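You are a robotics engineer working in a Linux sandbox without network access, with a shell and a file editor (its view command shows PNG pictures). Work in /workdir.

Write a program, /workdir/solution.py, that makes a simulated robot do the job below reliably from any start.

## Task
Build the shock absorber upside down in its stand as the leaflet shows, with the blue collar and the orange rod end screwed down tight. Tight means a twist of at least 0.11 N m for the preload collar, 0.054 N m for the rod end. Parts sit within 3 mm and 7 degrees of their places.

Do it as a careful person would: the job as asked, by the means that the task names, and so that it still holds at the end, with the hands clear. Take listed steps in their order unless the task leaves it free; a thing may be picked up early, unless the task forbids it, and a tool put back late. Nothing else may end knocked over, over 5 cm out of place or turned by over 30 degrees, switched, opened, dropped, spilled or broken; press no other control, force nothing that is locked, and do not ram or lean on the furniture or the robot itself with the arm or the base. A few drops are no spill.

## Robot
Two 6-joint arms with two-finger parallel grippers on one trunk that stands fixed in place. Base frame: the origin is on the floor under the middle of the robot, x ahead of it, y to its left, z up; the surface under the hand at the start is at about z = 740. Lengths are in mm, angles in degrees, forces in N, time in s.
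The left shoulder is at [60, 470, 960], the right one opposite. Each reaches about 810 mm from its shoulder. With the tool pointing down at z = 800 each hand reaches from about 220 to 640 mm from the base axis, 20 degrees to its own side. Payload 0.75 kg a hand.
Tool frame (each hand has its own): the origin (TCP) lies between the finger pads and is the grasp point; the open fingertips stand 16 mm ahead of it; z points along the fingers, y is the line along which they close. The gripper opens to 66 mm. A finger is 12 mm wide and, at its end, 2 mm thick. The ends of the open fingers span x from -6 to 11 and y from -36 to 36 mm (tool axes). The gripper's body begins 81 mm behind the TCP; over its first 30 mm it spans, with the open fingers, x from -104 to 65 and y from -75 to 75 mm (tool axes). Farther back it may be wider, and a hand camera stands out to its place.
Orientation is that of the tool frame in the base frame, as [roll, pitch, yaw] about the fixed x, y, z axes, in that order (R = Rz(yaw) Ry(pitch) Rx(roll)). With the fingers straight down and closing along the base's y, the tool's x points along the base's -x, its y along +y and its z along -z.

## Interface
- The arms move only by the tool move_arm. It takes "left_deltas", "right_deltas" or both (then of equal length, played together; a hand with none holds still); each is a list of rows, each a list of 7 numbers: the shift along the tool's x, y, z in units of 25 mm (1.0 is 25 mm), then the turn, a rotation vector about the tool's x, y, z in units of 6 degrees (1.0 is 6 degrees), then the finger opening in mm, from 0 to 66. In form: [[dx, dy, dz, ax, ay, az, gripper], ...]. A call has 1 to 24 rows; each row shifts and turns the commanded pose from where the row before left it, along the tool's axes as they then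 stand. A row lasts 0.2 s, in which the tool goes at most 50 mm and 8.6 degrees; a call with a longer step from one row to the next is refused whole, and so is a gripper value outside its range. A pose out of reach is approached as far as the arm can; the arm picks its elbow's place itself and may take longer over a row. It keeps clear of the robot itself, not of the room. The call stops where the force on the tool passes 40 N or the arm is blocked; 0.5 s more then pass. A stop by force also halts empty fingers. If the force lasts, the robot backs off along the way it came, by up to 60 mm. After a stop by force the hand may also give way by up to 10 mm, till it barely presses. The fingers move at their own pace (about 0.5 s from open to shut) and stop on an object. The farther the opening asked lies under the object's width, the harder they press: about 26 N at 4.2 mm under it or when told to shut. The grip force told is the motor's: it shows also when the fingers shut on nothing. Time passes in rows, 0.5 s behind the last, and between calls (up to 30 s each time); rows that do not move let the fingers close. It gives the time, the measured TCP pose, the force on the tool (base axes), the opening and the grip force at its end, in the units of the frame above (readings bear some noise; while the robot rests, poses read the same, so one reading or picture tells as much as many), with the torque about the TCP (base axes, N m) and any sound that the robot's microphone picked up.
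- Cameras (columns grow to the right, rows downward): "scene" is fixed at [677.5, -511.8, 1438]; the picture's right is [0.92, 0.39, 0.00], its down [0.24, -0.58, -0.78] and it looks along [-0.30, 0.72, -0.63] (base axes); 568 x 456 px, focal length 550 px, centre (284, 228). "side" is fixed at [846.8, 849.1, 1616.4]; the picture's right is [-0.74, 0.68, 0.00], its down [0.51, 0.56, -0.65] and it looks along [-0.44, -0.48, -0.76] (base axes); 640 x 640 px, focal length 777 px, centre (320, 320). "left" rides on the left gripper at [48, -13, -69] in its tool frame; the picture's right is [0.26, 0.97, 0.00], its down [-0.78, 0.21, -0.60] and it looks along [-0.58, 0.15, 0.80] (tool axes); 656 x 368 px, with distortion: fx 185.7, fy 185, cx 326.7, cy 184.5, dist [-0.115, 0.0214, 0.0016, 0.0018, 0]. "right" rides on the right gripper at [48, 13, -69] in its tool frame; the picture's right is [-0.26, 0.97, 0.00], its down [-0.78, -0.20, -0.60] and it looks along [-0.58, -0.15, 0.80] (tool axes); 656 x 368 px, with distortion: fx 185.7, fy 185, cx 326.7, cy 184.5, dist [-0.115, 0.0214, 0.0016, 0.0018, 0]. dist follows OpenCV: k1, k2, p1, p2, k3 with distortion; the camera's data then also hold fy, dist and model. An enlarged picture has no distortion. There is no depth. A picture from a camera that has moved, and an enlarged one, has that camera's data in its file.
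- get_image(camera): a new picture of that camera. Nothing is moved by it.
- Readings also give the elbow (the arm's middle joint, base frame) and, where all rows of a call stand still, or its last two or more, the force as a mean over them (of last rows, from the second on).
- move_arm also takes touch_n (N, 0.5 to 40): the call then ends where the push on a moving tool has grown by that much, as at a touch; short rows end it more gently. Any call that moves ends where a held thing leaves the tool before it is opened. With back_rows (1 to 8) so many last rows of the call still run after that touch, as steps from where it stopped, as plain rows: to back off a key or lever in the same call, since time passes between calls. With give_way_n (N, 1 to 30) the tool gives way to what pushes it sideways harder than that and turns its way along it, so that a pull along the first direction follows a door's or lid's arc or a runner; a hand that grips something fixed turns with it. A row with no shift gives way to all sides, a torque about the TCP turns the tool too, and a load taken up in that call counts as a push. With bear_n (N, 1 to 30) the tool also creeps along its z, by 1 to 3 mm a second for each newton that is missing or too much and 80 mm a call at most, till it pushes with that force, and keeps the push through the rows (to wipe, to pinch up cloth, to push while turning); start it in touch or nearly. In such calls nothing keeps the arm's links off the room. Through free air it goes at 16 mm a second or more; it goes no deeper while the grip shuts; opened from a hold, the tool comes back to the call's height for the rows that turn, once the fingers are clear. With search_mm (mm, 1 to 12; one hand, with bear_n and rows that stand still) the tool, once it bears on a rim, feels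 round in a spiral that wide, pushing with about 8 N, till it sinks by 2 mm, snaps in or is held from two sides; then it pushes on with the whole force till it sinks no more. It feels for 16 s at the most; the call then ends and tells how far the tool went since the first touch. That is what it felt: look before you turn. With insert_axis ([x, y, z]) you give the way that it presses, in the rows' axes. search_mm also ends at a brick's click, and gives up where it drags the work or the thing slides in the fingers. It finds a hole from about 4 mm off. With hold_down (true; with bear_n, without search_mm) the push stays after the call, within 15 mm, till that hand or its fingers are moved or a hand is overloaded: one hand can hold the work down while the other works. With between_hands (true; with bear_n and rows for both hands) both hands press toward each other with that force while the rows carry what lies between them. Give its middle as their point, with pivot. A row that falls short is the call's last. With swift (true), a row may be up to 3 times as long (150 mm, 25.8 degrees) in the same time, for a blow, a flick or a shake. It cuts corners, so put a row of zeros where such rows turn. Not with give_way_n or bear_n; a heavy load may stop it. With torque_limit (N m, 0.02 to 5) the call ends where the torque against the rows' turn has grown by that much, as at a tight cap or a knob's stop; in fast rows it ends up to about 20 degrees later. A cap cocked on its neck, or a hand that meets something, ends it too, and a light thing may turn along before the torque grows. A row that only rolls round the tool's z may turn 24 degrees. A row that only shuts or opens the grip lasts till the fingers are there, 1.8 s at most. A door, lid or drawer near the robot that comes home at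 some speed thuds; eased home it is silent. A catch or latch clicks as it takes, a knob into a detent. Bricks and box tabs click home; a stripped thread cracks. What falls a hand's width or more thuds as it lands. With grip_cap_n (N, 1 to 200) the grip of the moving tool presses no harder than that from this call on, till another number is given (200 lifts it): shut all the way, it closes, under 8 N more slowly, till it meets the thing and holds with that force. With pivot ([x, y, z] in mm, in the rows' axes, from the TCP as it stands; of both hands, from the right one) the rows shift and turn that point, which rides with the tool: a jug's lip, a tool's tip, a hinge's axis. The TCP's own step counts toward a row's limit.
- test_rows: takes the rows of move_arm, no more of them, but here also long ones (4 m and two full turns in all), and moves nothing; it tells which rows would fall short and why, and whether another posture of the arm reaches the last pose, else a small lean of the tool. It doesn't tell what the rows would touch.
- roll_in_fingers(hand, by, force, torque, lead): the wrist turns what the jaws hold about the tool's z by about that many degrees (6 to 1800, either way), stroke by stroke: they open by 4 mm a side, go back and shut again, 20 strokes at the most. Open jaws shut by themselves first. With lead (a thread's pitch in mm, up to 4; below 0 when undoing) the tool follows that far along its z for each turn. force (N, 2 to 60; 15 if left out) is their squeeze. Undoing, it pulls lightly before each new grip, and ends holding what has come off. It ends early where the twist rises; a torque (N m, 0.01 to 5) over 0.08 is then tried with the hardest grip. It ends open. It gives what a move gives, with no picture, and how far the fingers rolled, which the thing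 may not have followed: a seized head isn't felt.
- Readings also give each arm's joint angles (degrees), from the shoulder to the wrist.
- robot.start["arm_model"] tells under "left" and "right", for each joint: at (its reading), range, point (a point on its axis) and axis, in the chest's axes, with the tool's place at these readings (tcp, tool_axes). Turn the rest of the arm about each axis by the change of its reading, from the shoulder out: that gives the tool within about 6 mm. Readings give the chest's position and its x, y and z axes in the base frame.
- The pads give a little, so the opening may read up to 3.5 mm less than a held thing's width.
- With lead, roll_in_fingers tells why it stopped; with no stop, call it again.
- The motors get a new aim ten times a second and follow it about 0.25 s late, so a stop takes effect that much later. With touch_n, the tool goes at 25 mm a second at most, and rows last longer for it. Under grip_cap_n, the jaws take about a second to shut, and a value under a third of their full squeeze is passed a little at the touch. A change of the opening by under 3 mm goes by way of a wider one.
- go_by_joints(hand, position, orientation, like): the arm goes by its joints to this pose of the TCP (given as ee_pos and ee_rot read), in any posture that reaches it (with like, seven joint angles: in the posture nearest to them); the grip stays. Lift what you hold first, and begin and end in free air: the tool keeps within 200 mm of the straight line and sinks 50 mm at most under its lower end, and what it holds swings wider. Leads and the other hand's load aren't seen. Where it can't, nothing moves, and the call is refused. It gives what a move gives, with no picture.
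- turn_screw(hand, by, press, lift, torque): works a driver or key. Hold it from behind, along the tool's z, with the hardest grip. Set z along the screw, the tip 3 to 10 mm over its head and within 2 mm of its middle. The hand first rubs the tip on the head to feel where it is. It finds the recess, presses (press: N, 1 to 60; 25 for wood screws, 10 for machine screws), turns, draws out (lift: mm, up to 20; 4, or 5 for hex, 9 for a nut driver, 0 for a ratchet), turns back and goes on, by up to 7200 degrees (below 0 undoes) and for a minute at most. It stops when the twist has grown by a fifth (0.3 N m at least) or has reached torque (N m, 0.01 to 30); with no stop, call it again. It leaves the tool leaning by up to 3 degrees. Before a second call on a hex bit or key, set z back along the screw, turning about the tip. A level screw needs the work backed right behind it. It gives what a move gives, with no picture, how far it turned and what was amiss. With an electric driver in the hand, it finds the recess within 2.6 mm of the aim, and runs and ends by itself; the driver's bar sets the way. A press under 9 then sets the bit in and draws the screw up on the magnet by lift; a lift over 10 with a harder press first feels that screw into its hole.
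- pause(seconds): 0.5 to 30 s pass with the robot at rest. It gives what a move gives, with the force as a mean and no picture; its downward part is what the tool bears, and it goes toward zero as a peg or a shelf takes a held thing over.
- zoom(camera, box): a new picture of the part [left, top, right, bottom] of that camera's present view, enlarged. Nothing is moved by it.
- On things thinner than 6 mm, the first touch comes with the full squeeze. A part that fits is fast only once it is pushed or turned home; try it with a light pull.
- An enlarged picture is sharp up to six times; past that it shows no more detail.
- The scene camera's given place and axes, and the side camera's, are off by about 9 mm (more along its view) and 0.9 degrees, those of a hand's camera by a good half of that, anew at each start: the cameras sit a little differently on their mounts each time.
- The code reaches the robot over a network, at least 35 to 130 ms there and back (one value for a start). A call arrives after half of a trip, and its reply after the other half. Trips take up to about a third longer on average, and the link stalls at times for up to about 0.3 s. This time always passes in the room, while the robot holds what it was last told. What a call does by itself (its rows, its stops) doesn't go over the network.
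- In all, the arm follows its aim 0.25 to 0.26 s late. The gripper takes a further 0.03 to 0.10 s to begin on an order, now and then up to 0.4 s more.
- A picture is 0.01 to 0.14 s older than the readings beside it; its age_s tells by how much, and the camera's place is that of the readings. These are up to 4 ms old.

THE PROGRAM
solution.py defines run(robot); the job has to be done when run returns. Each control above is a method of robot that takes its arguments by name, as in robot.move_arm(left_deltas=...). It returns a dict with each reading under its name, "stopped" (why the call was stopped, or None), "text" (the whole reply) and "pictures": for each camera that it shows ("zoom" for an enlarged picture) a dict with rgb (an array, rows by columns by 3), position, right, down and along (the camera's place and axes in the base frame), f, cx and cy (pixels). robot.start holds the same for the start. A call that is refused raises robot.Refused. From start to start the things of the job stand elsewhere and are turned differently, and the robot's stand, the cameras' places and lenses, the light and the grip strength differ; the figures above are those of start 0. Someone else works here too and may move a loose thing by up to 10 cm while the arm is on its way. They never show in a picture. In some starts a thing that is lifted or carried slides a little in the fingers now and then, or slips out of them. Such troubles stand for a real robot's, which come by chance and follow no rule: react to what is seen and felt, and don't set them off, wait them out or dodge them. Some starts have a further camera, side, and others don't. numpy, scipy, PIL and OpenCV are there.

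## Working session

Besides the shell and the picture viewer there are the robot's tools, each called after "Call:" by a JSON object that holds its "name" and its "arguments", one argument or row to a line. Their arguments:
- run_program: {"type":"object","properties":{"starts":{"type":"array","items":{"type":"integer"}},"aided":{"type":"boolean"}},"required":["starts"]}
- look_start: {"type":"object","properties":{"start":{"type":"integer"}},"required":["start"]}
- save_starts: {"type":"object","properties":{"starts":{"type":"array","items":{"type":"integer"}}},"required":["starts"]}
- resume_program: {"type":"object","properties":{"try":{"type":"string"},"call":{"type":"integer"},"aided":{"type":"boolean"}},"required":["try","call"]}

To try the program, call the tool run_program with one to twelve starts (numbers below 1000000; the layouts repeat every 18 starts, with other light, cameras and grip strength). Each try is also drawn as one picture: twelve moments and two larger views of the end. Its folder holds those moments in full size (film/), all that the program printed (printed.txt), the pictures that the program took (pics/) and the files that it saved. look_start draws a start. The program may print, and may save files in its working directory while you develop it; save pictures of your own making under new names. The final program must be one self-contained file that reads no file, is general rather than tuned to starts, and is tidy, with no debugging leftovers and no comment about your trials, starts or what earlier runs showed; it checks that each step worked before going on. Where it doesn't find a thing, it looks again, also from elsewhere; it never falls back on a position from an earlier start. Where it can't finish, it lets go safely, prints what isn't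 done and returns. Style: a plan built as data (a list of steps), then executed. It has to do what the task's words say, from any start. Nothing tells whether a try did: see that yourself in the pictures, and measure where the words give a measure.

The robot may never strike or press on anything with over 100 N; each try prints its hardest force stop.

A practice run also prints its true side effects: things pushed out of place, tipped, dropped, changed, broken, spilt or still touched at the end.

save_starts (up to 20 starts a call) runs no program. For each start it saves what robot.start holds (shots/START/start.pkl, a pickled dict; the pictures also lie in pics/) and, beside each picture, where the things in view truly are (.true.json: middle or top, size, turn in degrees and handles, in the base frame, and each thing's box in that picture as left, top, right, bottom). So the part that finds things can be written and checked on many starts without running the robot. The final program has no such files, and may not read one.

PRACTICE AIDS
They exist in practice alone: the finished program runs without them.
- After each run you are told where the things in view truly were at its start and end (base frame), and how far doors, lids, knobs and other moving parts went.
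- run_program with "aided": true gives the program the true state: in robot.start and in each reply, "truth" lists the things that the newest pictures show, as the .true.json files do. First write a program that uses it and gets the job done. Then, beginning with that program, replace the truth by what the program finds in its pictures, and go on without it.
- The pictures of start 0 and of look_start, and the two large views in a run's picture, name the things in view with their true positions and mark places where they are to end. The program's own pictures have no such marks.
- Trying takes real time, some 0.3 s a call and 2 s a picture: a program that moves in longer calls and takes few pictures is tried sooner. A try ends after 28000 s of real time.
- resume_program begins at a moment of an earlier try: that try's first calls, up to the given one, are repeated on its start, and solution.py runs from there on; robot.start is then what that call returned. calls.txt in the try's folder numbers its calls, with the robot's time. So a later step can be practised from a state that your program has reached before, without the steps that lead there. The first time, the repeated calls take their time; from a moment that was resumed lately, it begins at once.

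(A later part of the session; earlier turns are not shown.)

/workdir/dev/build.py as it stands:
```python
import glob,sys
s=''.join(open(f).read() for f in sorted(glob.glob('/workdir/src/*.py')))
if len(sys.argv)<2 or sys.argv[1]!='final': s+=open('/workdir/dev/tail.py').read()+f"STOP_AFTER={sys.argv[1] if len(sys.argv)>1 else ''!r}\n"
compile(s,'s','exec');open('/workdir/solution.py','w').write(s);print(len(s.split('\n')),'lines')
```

```bash
cd /workdir/dev && export OMP_NUM_THREADS=1 OPENBLAS_NUM_THREADS=1 && python build.py && diff -r ../src ../snap/src029 && echo same; wc -l ../solution.py; cat tail.py; ls ../runs | tail -15
```

```text
1981 lines
same
1980 ../solution.py


# ======================= development only =======================
import pickle, time, traceback
np.set_printoptions(precision=1, suppress=True, linewidth=220)
cv2.setNumThreads(1)
class Log:
    def __init__(s, robot):
        s.r = robot; s.start = robot.start; s.Refused = robot.Refused; s.truth = {}; s.age = {}; s.log = []; s.ev = []; s.log.append(('start', {}, s.slim(robot.start))); s.t = 0
    def slim(s, r):
        for t in r.get('truth', []): s.truth[t['name']] = t; s.age[t['name']] = len(s.log)
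        r = {k: v for k, v in r.items()}; r['real'] = time.time(); r['text'] = r['text'][:1800]
        r['pictures'] = {c: {k: (cv2.imencode('.jpg', v[..., ::-1], [1, 96, cv2.IMWRITE_JPEG_SAMPLING_FACTOR, cv2.IMWRITE_JPEG_SAMPLING_FACTOR_444])[1] if k == 'rgb' else v) for k, v in p.items()} for c, p in r.get('pictures', {}).items()}; return r
    def __getattr__(s, n):
        def f(**k):
            if time.time() - T0 > LIMIT or len(TROUBLES) > MOST: raise SystemError('dev limit')
            r = getattr(s.r, n)(**k); s.log.append((n, k, s.slim(r))); s.t = r.get('time_s', s.t)
            x = [l for l in r['text'].split('\n') if n != 'zoom' and l and not l.startswith(('left_', 'right_', 'chest', 'time_s', 'left joints', 'right joints', 'truth', 'head pan', 'stops so far'))]
            if x: say('   !!', ' / '.join(x)[:260])
            return r
        return f
def say(*a): print(f'{len(LOG.log)-1:4d}', *a)
TN = {'stand': 'shock stand', 'holder': 'shock parts holder'}
def versus(kind, pose):
    if pose is None: return 'none'
    t = LOG.truth.get(TN.get(kind.name, kind.name)); m = kind.middle(pose)
    s = f'{m} y{yaw_of(pose):.1f} t{angle_between(axis_of(pose), Z):.1f}'
    return s + (f" | err {m - t['centre']} y{t['yaw']:.0f} t{t['tilt']}{'' if LOG.age[t['name']] >= len(LOG.log)-2 else ' (old)'}" if t else '')
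DEPTH = [0]
_spot, _refine, _view = spot, refine, Arm.view
def spot(view, kind, *a):
    DEPTH[0] += 1; r = _spot(view, kind, *a); DEPTH[0] -= 1; return r
def refine(view, kind, *a, **k):
    r = _refine(view, kind, *a, **k)
    if not DEPTH[0]:
        say(f'      see {kind.name} {r[0]:.2f}', versus(kind, r[1]))
        LOG.ev.append(dict(call=view.call, kind=kind.name, merit=r[0], pose=r[1], camera=view.camera, args=a, kw=k, blinds=[(next((K.name for K in (STAND, *PARTS) if K.shape is sh), view.gap), P) for sh, P in view.blinds]))
    return r
def view_(self, box):
    v = _view(self, box); v.call = len(LOG.log) - 1; v.gap = self.gap; LOG.log[-1][2]['camera'] = v.camera; LOG.log[-1][2]['tool'] = self.pose; return v
Arm.view = view_
def trace(cls, name, after, before=None):
    f = getattr(cls, name)
    def g(self, *a, **k):
        if before: say(before(self, *a))
        r = f(self, *a, **k); x = after and after(self, r, *a)
        if x: say(x)
        return r
    setattr(cls, name, g)
TR = []
def _l(s, r, point, line, height, *a):
    x = f'      lower to {height:.1f} {r} ' + ' '.join(f'({p[0]:.1f},{p[1]:.1f},{p[2] + origin(line)[2] - height:.1f}|{F:.0f})' for P, F in TR for p in [carry(inverse(line) @ P, point)]); return x
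_lower, _settle = Arm.lower, Arm.settle
def lower_(s, *a): TR.clear(); r = _lower(s, *a); say(_l(s, r, *a)); return r
def settle_(s, goal, point, *a):
    TR.clear(); TR.append((s.pose, 0)); _settle(s, goal, point, *a); say('      settle', *[carry(P, point) - carry(goal, point) for P, F in TR], f'ang {angle_between(axis_of(goal), axis_of(s.pose)):.1f} F{TR[-1][1]:.0f}')
Arm.lower, Arm.settle = lower_, settle_
def _s(s, r, *a):
    e = LOG.log[-1][2]; TR.append((s.pose, e[s.hand + '_contact_force'][2])); e['qc'] = s.command; e['q'] = s.reading
trace(Arm, '_send', _s)
trace(Arm, 'grip', lambda s, r, o: f'      grip {s.hand} {o:.0f} -> {s.gap}' if o == 0 else '')
TW = []
trace(Arm, 'roll', lambda s, r, *a: TW.append(f'{s.angles[5]:.0f}:{s.twist:.2f}/{s.push:.0f}' + ('S' if r else '')))
def rel(kind):
    T = LOG.truth
    return f"rel {wrap(T[kind.name]['yaw'] - T['shock body']['yaw'])} z {T[kind.name]['centre'][2]} stand {T['shock stand']['yaw']}" if T else ''
trace(Job, 'leave', None, lambda s, a: f'    leave {a.load.name} ' + rel(a.load))
def _w(s, r, arm, h, *a): kind = COLLAR if h is HANDLING[COLLAR] else ROD_END; x = f'    wind {r} {s.turned[kind]:.0f} {rel(kind)} gap {arm.gap} ' + ' '.join(TW); TW.clear(); return x
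trace(Job, 'pull_tight', _w)
trace(Job, 'choose_grasp', lambda s, g, k: f'    grasp {k.name} {g.cost:.1f} ' + (f'{g.arm.hand} direct={g.direct} lean {angle_between(axis_of(g.grip), -Z):.0f} q {g.arm.linkage.angles(g.place @ g.grip).round()}' if g.arm else ''))
trace(Job, 'recognise', lambda s, r, k, v: f'    recognise {k.name} {r} ' + versus(k, s.places.get(k)))
trace(Job, 'examine_shaft', lambda s, r, a: f'      shaft tip off {carry(inverse(s.bench.seated(BODY)) @ s.places[BODY], Z * 115)} ' + versus(BODY, s.places[BODY]))
trace(Job, 'examine_load', lambda s, r, a: f'      in hand {carry(a.load_pose, Z * HANDLING[a.load].hold)} axis {np.degrees(axis_of(a.load_pose)[:2])} gap {a.gap}')
trace(Job, 'travel', lambda s, r, a, g: f'    travel {a.hand} {origin(g).round()} err {origin(a.pose) - origin(g)} q {a.angles.round()}')
for _n in ('set_down', 'insert'): trace(Job, _n, None, lambda s, a, _n=_n: f'  {_n} {a.load.name}')
_perform, _run = perform, run
def perform(robot, job, step):
    say(f'STEP {step.what}  t={LOG.t:.0f} real={time.time() - T0:.0f} cpu={time.process_time():.0f}'); r = _perform(robot, job, step)
    if step.action.__name__ == 'calibrate': say('offsets', *[(a.offsets * 10).round() / 10 for a in job.arms])
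    return r and step.what != STOP_AFTER
def run(robot):
    global LOG, T0
    LOG = Log(robot); T0 = time.time()
    try: _run(LOG)
    except Exception: print(traceback.format_exc())
    finally: pickle.dump(LOG.log, open('log.pkl', 'wb')); pickle.dump(LOG.ev, open('ev.pkl', 'wb'))
_print = print
def print(*a):
    _print(*a, file=open('trace.txt', 'a'))
    if not str(a[0])[:4].strip().isdigit(): _print(*a); TROUBLES.append(a)
STANDS = {0: [352.0, 237.0], 1: [459.0, 65.0], 2: [482.0, 187.0], 3: [375.0, 115.0], 4: [447.0, 132.0], 5: [487.0, 139.0], 6: [393.0, 208.0], 7: [467.0, 225.0], 8: [436.0, 225.0], 9: [502.0, 119.0], 10: [425.0, 242.0], 11: [363.0, 130.0], 12: [455.0, 183.0], 13: [465.0, 11.0], 14: [341.0, 84.0], 15: [413.0, 109.0], 16: [381.0, 127.0], 17: [346.0, 226.0]}
_move = Arm.move
def move_(arm, goal, step=25.0):
    if arm.load and step == 10 and 'truth' in LOG.start:
        t = next((t for l in LOG.log for t in l[2].get('truth', []) if t['name'] == 'shock stand'))
        layout = min(STANDS, key=lambda k: norm(np.array(STANDS[k]) - t['centre'][:2]))
        if arm.load in FAKE.get(layout, []):
            FAKE[layout].remove(arm.load); a = 1.7 * layout + len(FAKE[layout]); side = (6 + 6 * (arm.load is BODY)) * np.array([np.cos(a), np.sin(a), -.5])
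            _move(arm, shift(side) @ goal @ turn(Y, 7), 10); say('   !! FAKE DROP', arm.load.name, origin(arm.pose))
            arm.grip(arm.gap + 6); _move(arm, shift(Z * 45) @ arm.pose); arm.grip(0); raise Trouble('fake drop')
    _move(arm, goal, step)
Arm.move = move_
trace(Arm, 'trim', lambda s, r, d: f'      trim {s.hand} {d:.1f}')
trace(Arm, 'drag', lambda s, r, w: f'      drag {w} to {origin(s.pose)}', lambda s, w: f'      drag from {origin(s.pose)}')
FAKE = {1: [BODY], 7: [BODY], 9: [BODY], 12: [BODY], 16: [ROD_END], 17: [SPRING, SEAT], 6: [COLLAR, BUMP_STOP, ROD_END], 15: [SPRING, ROD_END]}
TROUBLES = []; LIMIT = 4000; MOST = 8
027_start88
027_start89
027_start90
028_start108
028_start110
028_start111
028_start112
028_start113
028_start114
028_start116
028_start118
028_start119
028_start121
028_start122
028_start123
```

Call:
{"name": "run_program", "arguments": {
  "starts": [109,115,117,120,106,107,96,105,110,111,108,122],
  "aided": true
}}

```text
start 109: the program ran to its end; ended at 1684 s after 978 calls; force stops 0; side effects: none; picture: runs/029_start109/film.png
truly, at the start (base frame, mm): shock stand middle [459.0, 65.0, 755.0], turned 167.0 degrees; shock body middle [491.0, -60.0, 804.0], turned -93.0 degrees; bump stop middle [413.0, 170.0, 745.0], turned -108.0 degrees; coil spring middle [371.0, -17.0, 753.0], turned -98.0 degrees; spring seat middle [342.0, -277.0, 746.0], turned 93.0 degrees; preload collar middle [326.0, 4.0, 744.0], turned 166.0 degrees; rod end middle [430.0, -110.0, 759.0], turned -109.0 degrees; shock parts holder middle [456.0, -108.0, 751.0], turned -93.0 degrees; throttle lever middle [590.0, -171.0, 796.0], slid to -0.0 (shut -22.0, open 22.0); transmitter power switch middle [578.0, -208.0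, 780.0], turned to -12.0 degrees (shut -12.0, open 12.0); steering wheel middle [596.0, -255.0, 789.0], turned to -0.0 degrees (shut -35.0, open 35.0); transmitter battery middle [613.0, -205.0, 786.0], turned -86.0 degrees; radio transmitter middle [607.0, -214.0, 788.0], turned -86.0 degrees; lamp board jig middle [585.0, -60.0, 749.0], turned -90.0 degrees; lamp lead middle [650.0, -97.0, 744.0]; soldering iron middle [652.0, -365.0, 788.0], turned -90.0 degrees
truly, at the end (base frame, mm): shock stand middle [462.0, 64.0, 755.0], turned 162.0 degrees; shock body middle [462.0, 64.0, 813.0], turned 161.0 degrees; bump stop middle [462.0, 64.0, 832.0], turned 138.0 degrees; coil spring middle [461.0, 64.0, 821.0], turned -135.0 degrees; spring seat middle [462.0, 64.0, 855.0], turned 81.0 degrees; preload collar middle [462.0, 64.0, 785.0], turned 175.0 degrees; rod end middle [462.0, 64.0, 875.0], turned 58.0 degrees; leaflet middle [421.0, 516.0, 873.0], turned -89.0 degrees; left tow shackle middle [372.0, -610.0, 827.0], turned to 0.0 degrees (shut 0.0, open 100.0); temperature dial middle [462.0, -552.0, 816.0], turned to 0.0 degrees (shut 0.0, open 240.0); right tow shackle middle [428.0, -610.0, 827.0], turned to 0.0 degrees (shut 0.0, open 100.0); soldering station switch middle [444.0, -504.0, 762.0], turned to -12.0 degrees (shut -12.0, open 12.0); sandpaper sheet middle [383.0, -546.0, 741.0], its own corners [[406.0, -494.0, 740.0], [327.0, -536.0, 740.0], [360.0, -598.0, 740.0], [439.0, -556.0, 740.0]], 100% lying open; soldering station middle [567.0, -550.0, 794.0], turned -90.0 degrees; iron cord middle [534.0, -425.0, 748.0]; left front truck wheel middle [304.0, -706.0, 793.0], turned to 0.0 degrees (shut 0.0, open 360.0)
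truly, parts that move: throttle lever slides from -22 (shut) to 22 (open) mm: -0 at the start, -0 to -0 on the way, -0 at the end; transmitter power switch turns from -12 (shut) to 12 (open) degrees: -12 at the start, -12 to -12 on the way, -12 at the end; steering wheel turns from -35 (shut) to 35 (open) degrees: -0 at the start, -0 to -0 on the way, -0 at the end; temperature dial turns from 0 (shut) to 240 (open) degrees: 0 at the start, 0 to 0 on the way, 0 at the end; soldering station switch turns from -12 (shut) to 12 (open) degrees: -12 at the start, -12 to -12 on the way, -12 at the end; left tow shackle turns from 0 (shut) to 100 (open) degrees: 0 at the start, 0 to 0 on the way, 0 at the end; right tow shackle turns from 0 (shut) to 100 (open) degrees: 0 at the start, 0 to 0 on the way, 0 at the end; tie rod slides from -8 (shut) to 8 (open) mm: 0 at the start, 0 to 0 on the way, 0 at the end
put the shock body into the stand: fake drop
put the shock body into the stand: the right arm was stopped: stopped in row 24 (right hand): the held thing left the tool; the commanded pose is now the measured one
The shock absorber is built.

start 115: the program ran to its end; ended at 1117 s after 718 calls; force stops 0; side effects: none; picture: runs/029_start115/film.png
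truly, at the start (base frame, mm): shock stand middle [467.0, 225.0, 755.0], turned 9.0 degrees; shock body middle [462.0, 42.0, 804.0], turned -90.0 degrees; bump stop middle [502.0, -26.0, 745.0], turned 53.0 degrees; coil spring middle [324.0, 85.0, 772.0], turned 108.0 degrees; spring seat middle [380.0, -72.0, 752.0], turned 132.0 degrees; preload collar middle [438.0, 129.0, 744.0], turned 80.0 degrees; rod end middle [329.0, -8.0, 753.0], turned -117.0 degrees; shock parts holder middle [430.0, -8.0, 751.0], turned -90.0 degrees; throttle lever middle [590.0, -71.0, 796.0], slid to -0.0 (shut -22.0, open 22.0); transmitter power switch middle [578.0, -108.0, 780.0], turned to -12.0 degrees (shut -12.0, open 12.0); steering wheel middle [596.0, -155.0, 789.0], turned to -0.0 degrees (shut -35.0, open 35.0); transmitter battery middle [613.0, -105.0, 786.0], turned -86.0 degrees; radio transmitter middle [607.0, -114.0, 788.0], turned -86.0 degrees; lamp board jig middle [585.0, 40.0, 749.0], turned -90.0 degrees; iron cord middle [534.0, -325.0, 748.0]; spare hood middle [611.0, 200.0, 744.0], turned -77.0 degrees
truly, at the end (base frame, mm): shock stand middle [468.0, 225.0, 755.0], turned 6.0 degrees; shock body middle [468.0, 225.0, 813.0], turned -177.0 degrees; bump stop middle [468.0, 224.0, 832.0], turned 160.0 degrees; coil spring middle [467.0, 225.0, 821.0], turned 137.0 degrees; spring seat middle [467.0, 225.0, 855.0], turned 134.0 degrees; preload collar middle [468.0, 225.0, 785.0], turned 99.0 degrees; rod end middle [468.0, 225.0, 875.0], turned 19.0 degrees; temperature dial middle [462.0, -452.0, 816.0], turned to 0.0 degrees (shut 0.0, open 240.0); leaflet middle [414.0, 582.0, 873.0], turned -93.0 degrees; soldering station switch middle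 [444.0, -404.0, 762.0], turned to -12.0 degrees (shut -12.0, open 12.0); sandpaper sheet middle [383.0, -446.0, 741.0], its own corners [[406.0, -394.0, 740.0], [327.0, -436.0, 740.0], [360.0, -498.0, 740.0], [439.0, -456.0, 740.0]], 100% lying open; left front truck wheel middle [304.0, -606.0, 793.0], turned to 0.0 degrees (shut 0.0, open 360.0); soldering station middle [567.0, -450.0, 794.0], turned -90.0 degrees; right front truck wheel middle [496.0, -606.0, 793.0], turned to 0.0 degrees (shut 0.0, open 360.0); iron cord middle [534.0, -325.0, 748.0]; model truck middle [400.0, -759.0, 834.0], turned -90.0 degrees
truly, parts that move: throttle lever slides from -22 (shut) to 22 (open) mm: -0 at the start, -0 to -0 on the way, -0 at the end; transmitter power switch turns from -12 (shut) to 12 (open) degrees: -12 at the start, -12 to -12 on the way, -12 at the end; steering wheel turns from -35 (shut) to 35 (open) degrees: -0 at the start, -0 to -0 on the way, -0 at the end; temperature dial turns from 0 (shut) to 240 (open) degrees: 0 at the start, 0 to 0 on the way, 0 at the end; left tow shackle turns from 0 (shut) to 100 (open) degrees: 0 at the start, 0 to 0 on the way, 0 at the end; right tow shackle turns from 0 (shut) to 100 (open) degrees: 0 at the start, 0 to 0 on the way, 0 at the end; soldering station switch turns from -12 (shut) to 12 (open) degrees: -12 at the start, -12 to -12 on the way, -12 at the end; left steering knuckle turns from -14 (shut) to 14 (open) degrees: 0 at the start, 0 to 0 on the way, 0 at the end
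put the shock body into the stand: fake drop
put the shock body into the stand: the left arm was stopped: it fell short
put the shock body into the stand: the left arm was stopped: it fell short
The shock absorber is built.

start 117: the program ran to its end; ended at 1403 s after 847 calls; force stops 0; side effects: none; picture: runs/029_start117/film.png
truly, at the start (base frame, mm): shock stand middle [502.0, 119.0, 755.0], turned 50.0 degrees; shock body middle [533.0, 1.0, 804.0], turned -93.0 degrees; bump stop middle [444.0, -51.0, 751.0], turned -149.0 degrees; coil spring middle [367.0, -3.0, 772.0], turned 68.0 degrees; spring seat middle [547.0, -181.0, 746.0], turned 172.0 degrees; preload collar middle [478.0, -154.0, 744.0], turned 76.0 degrees; rod end middle [517.0, -80.0, 759.0], turned -102.0 degrees; shock parts holder middle [499.0, -48.0, 751.0], turned -93.0 degrees; leaflet middle [449.0, 505.0, 873.0], turned -96.0 degrees
truly, at the end (base frame, mm): shock stand middle [507.0, 118.0, 755.0], turned 45.0 degrees; shock body middle [507.0, 118.0, 813.0], turned -138.0 degrees; bump stop middle [507.0, 118.0, 832.0], turned -124.0 degrees; coil spring middle [507.0, 118.0, 821.0], turned 75.0 degrees; spring seat middle [507.0, 118.0, 855.0], turned 144.0 degrees; preload collar middle [507.0, 118.0, 785.0], turned 106.0 degrees; rod end middle [507.0, 118.0, 875.0], turned 57.0 degrees; leaflet middle [449.0, 505.0, 873.0], turned -96.0 degrees; left tow shackle middle [422.0, -560.0, 827.0], turned to 0.0 degrees (shut 0.0, open 100.0); right tow shackle middle [478.0, -560.0, 827.0], turned to 0.0 degrees (shut 0.0, open 100.0); temperature dial middle [512.0, -502.0, 816.0], turned to 0.0 degrees (shut 0.0, open 240.0); soldering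 station switch middle [494.0, -454.0, 762.0], turned to -12.0 degrees (shut -12.0, open 12.0); sandpaper sheet middle [433.0, -496.0, 741.0], its own corners [[456.0, -444.0, 740.0], [377.0, -486.0, 740.0], [410.0, -548.0, 740.0], [489.0, -506.0, 740.0]], 100% lying open; tie rod middle [438.0, -623.0, 806.0], slid to 0.0 (shut -8.0, open 8.0); left front truck wheel middle [354.0, -656.0, 793.0], turned to 0.0 degrees (shut 0.0, open 360.0); left steering knuckle middle [380.0, -653.0, 795.0], turned to 0.0 degrees (shut -14.0, open 14.0)
truly, parts that move: left tow shackle turns from 0 (shut) to 100 (open) degrees: 0 at the start, 0 to 0 on the way, 0 at the end; temperature dial turns from 0 (shut) to 240 (open) degrees: 0 at the start, 0 to 0 on the way, 0 at the end; soldering station switch turns from -12 (shut) to 12 (open) degrees: -12 at the start, -12 to -12 on the way, -12 at the end; right tow shackle turns from 0 (shut) to 100 (open) degrees: 0 at the start, 0 to 0 on the way, 0 at the end; tie rod slides from -8 (shut) to 8 (open) mm: 0 at the start, 0 to 0 on the way, 0 at the end; left front truck wheel turns from 0 (shut) to 360 (open) degrees: 0 at the start, 0 to 0 on the way, 0 at the end; left steering knuckle turns from -14 (shut) to 14 (open) degrees: 0 at the start, 0 to 0 on the way, 0 at the end; steering wheel turns from -35 (shut) to 35 (open) degrees: -0 at the start, -0 to -0 on the way, -0 at the end
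put the shock body into the stand: fake drop
put the shock body into the stand: the left arm was stopped: it fell short
put the shock body into the stand: the left arm was stopped: it fell short
The shock absorber is built.

start 120: the program ran to its end; ended at 2092 s after 1388 calls; force stops 0; side effects: none; picture: runs/029_start120/film.png
truly, at the start (base frame, mm): shock stand middle [455.0, 183.0, 755.0], turned -172.0 degrees; shock body middle [478.0, 29.0, 804.0], turned -91.0 degrees; bump stop middle [333.0, 49.0, 745.0], turned -152.0 degrees; coil spring middle [314.0, -24.0, 772.0], turned -140.0 degrees; spring seat middle [389.0, -69.0, 752.0], turned -27.0 degrees; preload collar middle [362.0, 112.0, 744.0], turned -65.0 degrees; rod end middle [508.0, 90.0, 753.0], turned 162.0 degrees; shock parts holder middle [446.0, -20.0, 751.0], turned -91.0 degrees; leaflet middle [392.0, 552.0, 873.0], turned -88.0 degrees; spare tailgate middle [593.0, 364.0, 745.0], turned -101.0 degrees; throttle lever middle [590.0, -71.0, 796.0], slid to -0.0 (shut -22.0, open 22.0); spare hood middle [611.0, 201.0, 744.0], turned -77.0 degrees; steering wheel middle [596.0, -155.0, 789.0], turned to -0.0 degrees (shut -35.0, open 35.0); transmitter battery middle [613.0, -105.0, 786.0], turned -86.0 degrees; radio transmitter middle [607.0, -114.0, 788.0], turned -86.0 degrees; lamp board jig middle [585.0, 40.0, 749.0], turned -90.0 degrees
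truly, at the end (base frame, mm): shock stand middle [455.0, 184.0, 755.0], turned -176.0 degrees; shock body middle [455.0, 184.0, 813.0], turned -176.0 degrees; bump stop middle [455.0, 184.0, 832.0], turned -113.0 degrees; coil spring middle [455.0, 184.0, 821.0], turned -123.0 degrees; spring seat middle [455.0, 184.0, 855.0], turned -17.0 degrees; preload collar middle [455.0, 184.0, 785.0], turned -54.0 degrees; rod end middle [516.0, 154.0, 745.0], turned 168.0 degrees; throttle lever middle [590.0, -71.0, 796.0], slid to -0.0 (shut -22.0, open 22.0); transmitter power switch middle [578.0, -108.0, 780.0], turned to -12.0 degrees (shut -12.0, open 12.0); steering wheel middle [596.0, -155.0, 789.0], turned to -0.0 degrees (shut -35.0, open 35.0); transmitter battery middle [613.0, -105.0, 786.0], turned -86.0 degrees; shock parts holder middle [446.0, -21.0, 751.0], turned -91.0 degrees; radio transmitter middle [607.0, -114.0, 788.0], turned -86.0 degrees; leaflet middle [392.0, 552.0, 873.0], turned -88.0 degrees; soldering iron middle [652.0, -265.0, 788.0], turned -90.0 degrees; iron cord middle [534.0, -325.0, 748.0]
truly, parts that move: throttle lever slides from -22 (shut) to 22 (open) mm: -0 at the start, -0 to -0 on the way, -0 at the end; steering wheel turns from -35 (shut) to 35 (open) degrees: -0 at the start, -0 to -0 on the way, -0 at the end; temperature dial turns from 0 (shut) to 240 (open) degrees: 0 at the start, 0 to 0 on the way, 0 at the end; left tow shackle turns from 0 (shut) to 100 (open) degrees: 0 at the start, 0 to 0 on the way, 0 at the end; right tow shackle turns from 0 (shut) to 100 (open) degrees: 0 at the start, 0 to 0 on the way, 0 at the end; left front truck wheel turns from 0 (shut) to 360 (open) degrees: 0 at the start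, 0 to 0 on the way, 0 at the end; right front truck wheel turns from 0 (shut) to 360 (open) degrees: 0 at the start, 0 to 0 on the way, 0 at the end; transmitter power switch turns from -12 (shut) to 12 (open) degrees: -12 at the start, -12 to -12 on the way, -12 at the end
put the shock body into the stand: fake drop
put the shock body into the stand: the shock body does not go into its place
put the shock body into the stand: the shock body does not go into its place
put the rod end on: no hand can get at the rod end
put the rod end on: no hand can get at the rod end
put the rod end on: no hand can get at the rod end
put the rod end on: no hand can get at the rod end
put the rod end on: no hand can get at the rod end
put the rod end on: no hand can get at the rod end
Traceback (most recent call last):
  File "solution.py", line 1957, in run
    try: _run(LOG)
         ~~~~^^^^^
  File "solution.py", line 1870, in run
    perform(robot, job, last_step)
    ~~~~~~~^^^^^^^^^^^^^^^^^^^^^^^
  File "solution.py", line 1951, in perform
    say(f'STEP {step.what}  t={LOG.t:.0f} real={time.time() - T0:.0f} cpu={time.process_time():.0f}'); r = _perform(robot, job, step)
                                                                                                           ~~~~~~~~^^^^^^^^^^^^^^^^^^
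  File "solution.py", line 1858, in perform
    step.action(job, *step.arguments)
    ~~~~~~~~~~~^^^^^^^^^^^^^^^^^^^^^^
  File "solution.py", line 1339, in withdraw
    self.park(arm)
    ~~~~~~~~~^^^^^
  File "solution.py", line 1326, in park
    arm.follow(self.bench.route(arm, goal))
    ~~~~~~~~~~^^^^^^^^^^^^^^^^^^^^^^^^^^^^^
  File "solution.py", line 777, in follow
    stopped = self._send(commands + commands[-1:] * 2)
  File "solution.py", line 1919, in g
    r = f(self, *a, **k); x = after and after(self, r, *a)
  File "solution.py", line 759, in _send
    reply = self.robot.move_arm(**{self.hand + "_deltas": rows[first:first + 24].tolist()}, **options)
  File "solution.py", line 1889, in f
    if time.time() - T0 > LIMIT or len(TROUBLES) > MOST: raise SystemError('dev limit')
                                                         ^^^^^^^^^^^^^^^^^^^^^^^^^^^^^^
SystemError: dev limit

start 106: the program ran to its end; ended at 1204 s after 769 calls; force stops 0; side effects: none; picture: runs/029_start106/film.png
truly, at the start (base frame, mm): shock stand middle [381.0, 127.0, 755.0], turned 166.0 degrees; shock body middle [471.0, 0.0, 804.0], turned -86.0 degrees; bump stop middle [362.0, -57.0, 745.0], turned -129.0 degrees; coil spring middle [494.0, -101.0, 778.0], turned 42.0 degrees; spring seat middle [475.0, -198.0, 746.0], turned 152.0 degrees; preload collar middle [491.0, -285.0, 744.0], turned 36.0 degrees; rod end middle [335.0, -170.0, 753.0], turned -102.0 degrees; shock parts holder middle [443.0, -52.0, 751.0], turned -86.0 degrees; transmitter power switch middle [578.0, -158.0, 780.0], turned to -12.0 degrees (shut -12.0, open 12.0); throttle lever middle [590.0, -121.0, 796.0], slid to -0.0 (shut -22.0, open 22.0); steering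 wheel middle [596.0, -205.0, 789.0], turned to -0.0 degrees (shut -35.0, open 35.0); transmitter battery middle [613.0, -155.0, 786.0], turned -86.0 degrees; radio transmitter middle [607.0, -164.0, 788.0], turned -86.0 degrees; iron cord middle [534.0, -375.0, 748.0]; soldering iron middle [652.0, -315.0, 788.0], turned -90.0 degrees; soldering station switch middle [444.0, -454.0, 762.0], turned to -12.0 degrees (shut -12.0, open 12.0)
truly, at the end (base frame, mm): shock stand middle [379.0, 129.0, 755.0], turned 159.0 degrees; shock body middle [379.0, 129.0, 813.0], turned -24.0 degrees; bump stop middle [379.0, 129.0, 832.0], turned -135.0 degrees; coil spring middle [379.0, 129.0, 821.0], turned 87.0 degrees; spring seat middle [379.0, 129.0, 855.0], turned 147.0 degrees; preload collar middle [379.0, 129.0, 785.0], turned 17.0 degrees; rod end middle [379.0, 129.0, 875.0], turned -7.0 degrees; leaflet middle [386.0, 475.0, 873.0], turned -92.0 degrees; left tow shackle middle [372.0, -560.0, 827.0], turned to 0.0 degrees (shut 0.0, open 100.0); right tow shackle middle [428.0, -560.0, 827.0], turned to 0.0 degrees (shut 0.0, open 100.0); temperature dial middle [462.0, -502.0, 816.0], turned to 0.0 degrees (shut 0.0, open 240.0); soldering station switch middle [444.0, -454.0, 762.0], turned to -12.0 degrees (shut -12.0, open 12.0); sandpaper sheet middle [383.0, -496.0, 741.0], its own corners [[406.0, -444.0, 740.0], [327.0, -486.0, 740.0], [360.0, -548.0, 740.0], [439.0, -506.0, 740.0]], 100% lying open; tie rod middle [388.0, -623.0, 806.0], slid to 0.0 (shut -8.0, open 8.0); soldering station middle [567.0, -500.0, 794.0], turned -90.0 degrees; left steering knuckle middle [330.0, -653.0, 795.0], turned to 0.0 degrees (shut -14.0, open 14.0)
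truly, parts that move: transmitter power switch turns from -12 (shut) to 12 (open) degrees: -12 at the start, -12 to -12 on the way, -12 at the end; throttle lever slides from -22 (shut) to 22 (open) mm: -0 at the start, -0 to -0 on the way, -0 at the end; steering wheel turns from -35 (shut) to 35 (open) degrees: -0 at the start, -0 to -0 on the way, -0 at the end; soldering station switch turns from -12 (shut) to 12 (open) degrees: -12 at the start, -12 to -12 on the way, -12 at the end; left tow shackle turns from 0 (shut) to 100 (open) degrees: 0 at the start, 0 to 0 on the way, 0 at the end; temperature dial turns from 0 (shut) to 240 (open) degrees: 0 at the start, 0 to 0 on the way, 0 at the end; right tow shackle turns from 0 (shut) to 100 (open) degrees: 0 at the start, 0 to 0 on the way, 0 at the end; tie rod slides from -8 (shut) to 8 (open) mm: 0 at the start, 0 to 0 on the way, 0 at the end
put the rod end on: fake drop
The shock absorber is built.

start 107: the program ran to its end; ended at 1700 s after 1116 calls; force stops 0; side effects: none; picture: runs/029_start107/film.png
truly, at the start (base frame, mm): shock stand middle [346.0, 226.0, 755.0], turned -167.0 degrees; shock body middle [366.0, -10.0, 804.0], turned -83.0 degrees; bump stop middle [239.0, 42.0, 745.0], turned 61.0 degrees; coil spring middle [270.0, -205.0, 772.0], turned -144.0 degrees; spring seat middle [323.0, 75.0, 746.0], turned 89.0 degrees; preload collar middle [232.0, -50.0, 744.0], turned -9.0 degrees; rod end middle [398.0, 93.0, 753.0], turned -134.0 degrees; shock parts holder middle [341.0, -64.0, 751.0], turned -83.0 degrees; lamp board jig middle [485.0, -10.0, 749.0], turned -90.0 degrees; throttle lever middle [490.0, -121.0, 796.0], slid to -0.0 (shut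 -22.0, open 22.0); transmitter power switch middle [478.0, -158.0, 780.0], turned to -12.0 degrees (shut -12.0, open 12.0); transmitter battery middle [513.0, -155.0, 786.0], turned -86.0 degrees; print support scrap middle [558.0, 18.0, 747.0], turned -60.0 degrees; spare hood middle [511.0, 151.0, 744.0], turned -77.0 degrees; lamp lead middle [550.0, -47.0, 744.0]; radio transmitter middle [507.0, -164.0, 788.0], turned -86.0 degrees
truly, at the end (base frame, mm): shock stand middle [358.0, 198.0, 755.0], turned -168.0 degrees; shock body middle [307.0, 280.0, 750.0], turned 20.0 degrees; bump stop middle [239.0, 42.0, 745.0], turned 61.0 degrees; coil spring middle [270.0, -205.0, 772.0], turned -144.0 degrees; spring seat middle [323.0, 75.0, 746.0], turned 89.0 degrees; preload collar middle [232.0, -50.0, 744.0], turned -9.0 degrees; rod end middle [398.0, 93.0, 753.0], turned -134.0 degrees; leaflet middle [286.0, 510.0, 873.0], turned -91.0 degrees; temperature dial middle [362.0, -502.0, 816.0], turned to 0.0 degrees (shut 0.0, open 240.0); left tow shackle middle [272.0, -560.0, 827.0], turned to 0.0 degrees (shut 0.0, open 100.0); right tow shackle middle [328.0, -560.0, 827.0], turned to 0.0 degrees (shut 0.0, open 100.0); soldering station switch middle [344.0, -454.0, 762.0], turned to -12.0 degrees (shut -12.0, open 12.0); soldering station middle [467.0, -499.0, 794.0], turned -90.0 degrees; sandpaper sheet middle [283.0, -496.0, 741.0], its own corners [[306.0, -444.0, 740.0], [227.0, -486.0, 740.0], [260.0, -548.0, 740.0], [339.0, -506.0, 740.0]], 100% lying open; tie rod middle [288.0, -623.0, 806.0], slid to 0.0 (shut -8.0, open 8.0); iron cord middle [434.0, -375.0, 748.0]
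truly, parts that move: throttle lever slides from -22 (shut) to 22 (open) mm: -0 at the start, -0 to -0 on the way, -0 at the end; transmitter power switch turns from -12 (shut) to 12 (open) degrees: -12 at the start, -12 to -12 on the way, -12 at the end; steering wheel turns from -35 (shut) to 35 (open) degrees: -0 at the start, -0 to -0 on the way, -0 at the end; temperature dial turns from 0 (shut) to 240 (open) degrees: 0 at the start, 0 to 0 on the way, 0 at the end; right tow shackle turns from 0 (shut) to 100 (open) degrees: 0 at the start, 0 to 0 on the way, 0 at the end; left tow shackle turns from 0 (shut) to 100 (open) degrees: 0 at the start, 0 to 0 on the way, 0 at the end; soldering station switch turns from -12 (shut) to 12 (open) degrees: -12 at the start, -12 to -12 on the way, -12 at the end; tie rod slides from -8 (shut) to 8 (open) mm: 0 at the start, 0 to 0 on the way, 0 at the end
put the shock body into the stand: the shock body does not go into its place
put the shock body into the stand: the shock body does not go into its place
put the shock body into the stand: the shock body has moved
put the shock body into the stand: the shock body does not go into its place
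put the shock body into the stand: the left arm was stopped: stopped in row 1 (left hand): the held thing left the tool; the commanded pose is now the measured one
put the shock body into the stand: no hand can get at the shock body
Not done: put the shock body into the stand; put the preload collar on; screw the preload collar tight; put the bump stop on; put the coil spring on; put the spring seat on; put the rod end on; screw the rod end tight; look the finished shock over; take the hands clear

start 96: the program ran to its end; ended at 1470 s after 886 calls; force stops 0; side effects: none; picture: runs/029_start96/film.png
truly, at the start (base frame, mm): shock stand middle [393.0, 208.0, 755.0], turned -81.0 degrees; shock body middle [451.0, 72.0, 804.0], turned -97.0 degrees; bump stop middle [375.0, 114.0, 751.0], turned -138.0 degrees; coil spring middle [506.0, 15.0, 772.0], turned -143.0 degrees; spring seat middle [478.0, 239.0, 746.0], turned -177.0 degrees; preload collar middle [308.0, 38.0, 744.0], turned 108.0 degrees; rod end middle [511.0, -25.0, 753.0], turned 23.0 degrees; shock parts holder middle [413.0, 27.0, 751.0], turned -97.0 degrees; transmitter power switch middle [578.0, -58.0, 780.0], turned to -12.0 degrees (shut -12.0, open 12.0); throttle lever middle [590.0, -21.0, 796.0], slid to -0.0 (shut -22.0, open 22.0); steering wheel middle [596.0, -105.0, 789.0], turned to -0.0 degrees (shut -35.0, open 35.0); transmitter battery middle [613.0, -55.0, 786.0], turned -86.0 degrees; radio transmitter middle [607.0, -64.0, 788.0], turned -86.0 degrees; leaflet middle [404.0, 542.0, 873.0], turned -95.0 degrees; lamp board jig middle [585.0, 90.0, 749.0], turned -90.0 degrees; iron cord middle [534.0, -275.0, 748.0]
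truly, at the end (base frame, mm): shock stand middle [399.0, 204.0, 755.0], turned -89.0 degrees; shock body middle [399.0, 204.0, 813.0], turned -92.0 degrees; bump stop middle [399.0, 204.0, 832.0], turned -72.0 degrees; coil spring middle [400.0, 205.0, 821.0], turned -116.0 degrees; spring seat middle [399.0, 205.0, 855.0], turned 154.0 degrees; preload collar middle [399.0, 204.0, 785.0], turned 84.0 degrees; rod end middle [399.0, 204.0, 875.0], turned 0.0 degrees; right tow shackle middle [428.0, -460.0, 827.0], turned to 0.0 degrees (shut 0.0, open 100.0); temperature dial middle [462.0, -402.0, 816.0], turned to 0.0 degrees (shut 0.0, open 240.0); leaflet middle [404.0, 542.0, 873.0], turned -95.0 degrees; left front truck wheel middle [304.0, -556.0, 793.0], turned to 0.0 degrees (shut 0.0, open 360.0); sandpaper sheet middle [383.0, -396.0, 741.0], its own corners [[406.0, -344.0, 740.0], [327.0, -386.0, 740.0], [360.0, -448.0, 740.0], [439.0, -406.0, 740.0]], 100% lying open; soldering station switch middle [444.0, -354.0, 762.0], turned to -12.0 degrees (shut -12.0, open 12.0); soldering station middle [567.0, -400.0, 794.0], turned -90.0 degrees; right front truck wheel middle [496.0, -556.0, 793.0], turned to 0.0 degrees (shut 0.0, open 360.0); model truck middle [400.0, -709.0, 834.0], turned -90.0 degrees
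truly, parts that move: transmitter power switch turns from -12 (shut) to 12 (open) degrees: -12 at the start, -12 to -12 on the way, -12 at the end; throttle lever slides from -22 (shut) to 22 (open) mm: -0 at the start, -0 to 0.2 on the way, 0.2 at the end; steering wheel turns from -35 (shut) to 35 (open) degrees: -0 at the start, -0 to -0 on the way, 0 at the end; temperature dial turns from 0 (shut) to 240 (open) degrees: 0 at the start, 0 to 0 on the way, 0 at the end; left tow shackle turns from 0 (shut) to 100 (open) degrees: 0 at the start, 0 to 0 on the way, 0 at the end; soldering station switch turns from -12 (shut) to 12 (open) degrees: -12 at the start, -12 to -12 on the way, -12 at the end; right tow shackle turns from 0 (shut) to 100 (open) degrees: 0 at the start, 0 to 0 on the way, 0 at the end; left steering knuckle turns from -14 (shut) to 14 (open) degrees: 0 at the start, 0 to 0 on the way, 0 at the end
put the preload collar on: fake drop
put the bump stop on: fake drop
put the bump stop on: the fingers missed the bump stop
put the rod end on: fake drop
The shock absorber is built.

start 105: the program ran to its end; ended at 1256 s after 751 calls; force stops 0; side effects: none; picture: runs/029_start105/film.png
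truly, at the start (base frame, mm): shock stand middle [413.0, 109.0, 755.0], turned 108.0 degrees; shock body middle [477.0, -79.0, 804.0], turned -87.0 degrees; bump stop middle [318.0, -102.0, 745.0], turned -12.0 degrees; coil spring middle [519.0, 1.0, 772.0], turned 133.0 degrees; spring seat middle [343.0, -189.0, 746.0], turned 42.0 degrees; preload collar middle [302.0, -8.0, 744.0], turned 153.0 degrees; rod end middle [370.0, -2.0, 753.0], turned -114.0 degrees; shock parts holder middle [448.0, -131.0, 751.0], turned -87.0 degrees; throttle lever middle [590.0, -171.0, 796.0], slid to -0.0 (shut -22.0, open 22.0); steering wheel middle [596.0, -255.0, 789.0], turned to -0.0 degrees (shut -35.0, open 35.0); transmitter battery middle [613.0, -205.0, 786.0], turned -86.0 degrees; radio transmitter middle [607.0, -214.0, 788.0], turned -86.0 degrees; lamp board jig middle [585.0, -60.0, 749.0], turned -90.0 degrees; spare hood middle [611.0, 101.0, 744.0], turned -77.0 degrees; spare tailgate middle [593.0, 264.0, 745.0], turned -101.0 degrees; lamp lead middle [650.0, -97.0, 744.0]
truly, at the end (base frame, mm): shock stand middle [412.0, 110.0, 755.0], turned 101.0 degrees; shock body middle [412.0, 110.0, 813.0], turned -82.0 degrees; bump stop middle [412.0, 110.0, 832.0], turned 37.0 degrees; coil spring middle [411.0, 110.0, 821.0], turned 104.0 degrees; spring seat middle [412.0, 110.0, 855.0], turned 129.0 degrees; preload collar middle [412.0, 110.0, 785.0], turned 82.0 degrees; rod end middle [412.0, 110.0, 875.0], turned -6.0 degrees; leaflet middle [386.0, 517.0, 873.0], turned -92.0 degrees; left tow shackle middle [372.0, -610.0, 827.0], turned to 0.0 degrees (shut 0.0, open 100.0); temperature dial middle [462.0, -552.0, 816.0], turned to 0.0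 degrees (shut 0.0, open 240.0); right tow shackle middle [428.0, -610.0, 827.0], turned to 0.0 degrees (shut 0.0, open 100.0); soldering station switch middle [444.0, -504.0, 762.0], turned to -12.0 degrees (shut -12.0, open 12.0); sandpaper sheet middle [383.0, -546.0, 741.0], its own corners [[406.0, -494.0, 740.0], [327.0, -536.0, 740.0], [360.0, -598.0, 740.0], [439.0, -556.0, 740.0]], 100% lying open; soldering station middle [567.0, -549.0, 794.0], turned -90.0 degrees; tie rod middle [388.0, -673.0, 806.0], slid to 0.0 (shut -8.0, open 8.0); iron cord middle [534.0, -425.0, 748.0]
truly, parts that move: throttle lever slides from -22 (shut) to 22 (open) mm: -0 at the start, -0 to -0 on the way, -0 at the end; steering wheel turns from -35 (shut) to 35 (open) degrees: -0 at the start, -0 to -0 on the way, -0 at the end; temperature dial turns from 0 (shut) to 240 (open) degrees: 0 at the start, 0 to 0 on the way, 0 at the end; left tow shackle turns from 0 (shut) to 100 (open) degrees: 0 at the start, 0 to 0 on the way, 0 at the end; soldering station switch turns from -12 (shut) to 12 (open) degrees: -12 at the start, -12 to -12 on the way, -12 at the end; right tow shackle turns from 0 (shut) to 100 (open) degrees: 0 at the start, 0 to 0 on the way, 0 at the end; tie rod slides from -8 (shut) to 8 (open) mm: 0 at the start, 0 to 0 on the way, 0 at the end; transmitter power switch turns from -12 (shut) to 12 (open) degrees: -12 at the start, -12 to -12 on the way, -12 at the end
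put the coil spring on: the left arm was stopped: it fell short
put the rod end on: fake drop
The shock absorber is built.

start 110: the program ran to its end; ended at 1202 s after 741 calls; force stops 0; side effects: none; picture: runs/029_start110/film.png
truly, at the start (base frame, mm): shock stand middle [482.0, 187.0, 755.0], turned -66.0 degrees; shock body middle [512.0, 31.0, 804.0], turned -94.0 degrees; bump stop middle [449.0, -140.0, 745.0], turned 140.0 degrees; coil spring middle [370.0, 1.0, 772.0], turned -21.0 degrees; spring seat middle [519.0, -194.0, 746.0], turned 39.0 degrees; preload collar middle [534.0, -58.0, 750.0], turned -67.0 degrees; rod end middle [384.0, -66.0, 753.0], turned 83.0 degrees; shock parts holder middle [476.0, -16.0, 751.0], turned -94.0 degrees; throttle lever middle [640.0, -121.0, 796.0], slid to -0.0 (shut -22.0, open 22.0); transmitter power switch middle [628.0, -158.0, 780.0], turned to -12.0 degrees (shut -12.0, open 12.0); steering wheel middle [646.0, -205.0, 789.0], turned to -0.0 degrees (shut -35.0, open 35.0); transmitter battery middle [663.0, -155.0, 786.0], turned -86.0 degrees; radio transmitter middle [657.0, -164.0, 788.0], turned -86.0 degrees; lamp board jig middle [635.0, -10.0, 749.0], turned -90.0 degrees; iron cord middle [584.0, -375.0, 748.0]; soldering station switch middle [494.0, -454.0, 762.0], turned to -12.0 degrees (shut -12.0, open 12.0)
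truly, at the end (base frame, mm): shock stand middle [485.0, 187.0, 755.0], turned -71.0 degrees; shock body middle [485.0, 187.0, 813.0], turned -74.0 degrees; bump stop middle [485.0, 187.0, 832.0], turned -4.0 degrees; coil spring middle [484.0, 187.0, 821.0], turned 30.0 degrees; spring seat middle [484.0, 187.0, 855.0], turned 6.0 degrees; preload collar middle [485.0, 187.0, 785.0], turned -73.0 degrees; rod end middle [485.0, 187.0, 875.0], turned -12.0 degrees; leaflet middle [442.0, 505.0, 873.0], turned -90.0 degrees; temperature dial middle [512.0, -502.0, 816.0], turned to 0.0 degrees (shut 0.0, open 240.0); soldering station switch middle [494.0, -454.0, 762.0], turned to -12.0 degrees (shut -12.0, open 12.0); sandpaper sheet middle [433.0, -496.0, 741.0], its own corners [[456.0, -444.0, 740.0], [377.0, -486.0, 740.0], [410.0, -548.0, 740.0], [489.0, -506.0, 740.0]], 100% lying open; left front truck wheel middle [354.0, -656.0, 793.0], turned to 0.0 degrees (shut 0.0, open 360.0); soldering station middle [617.0, -500.0, 794.0], turned -90.0 degrees
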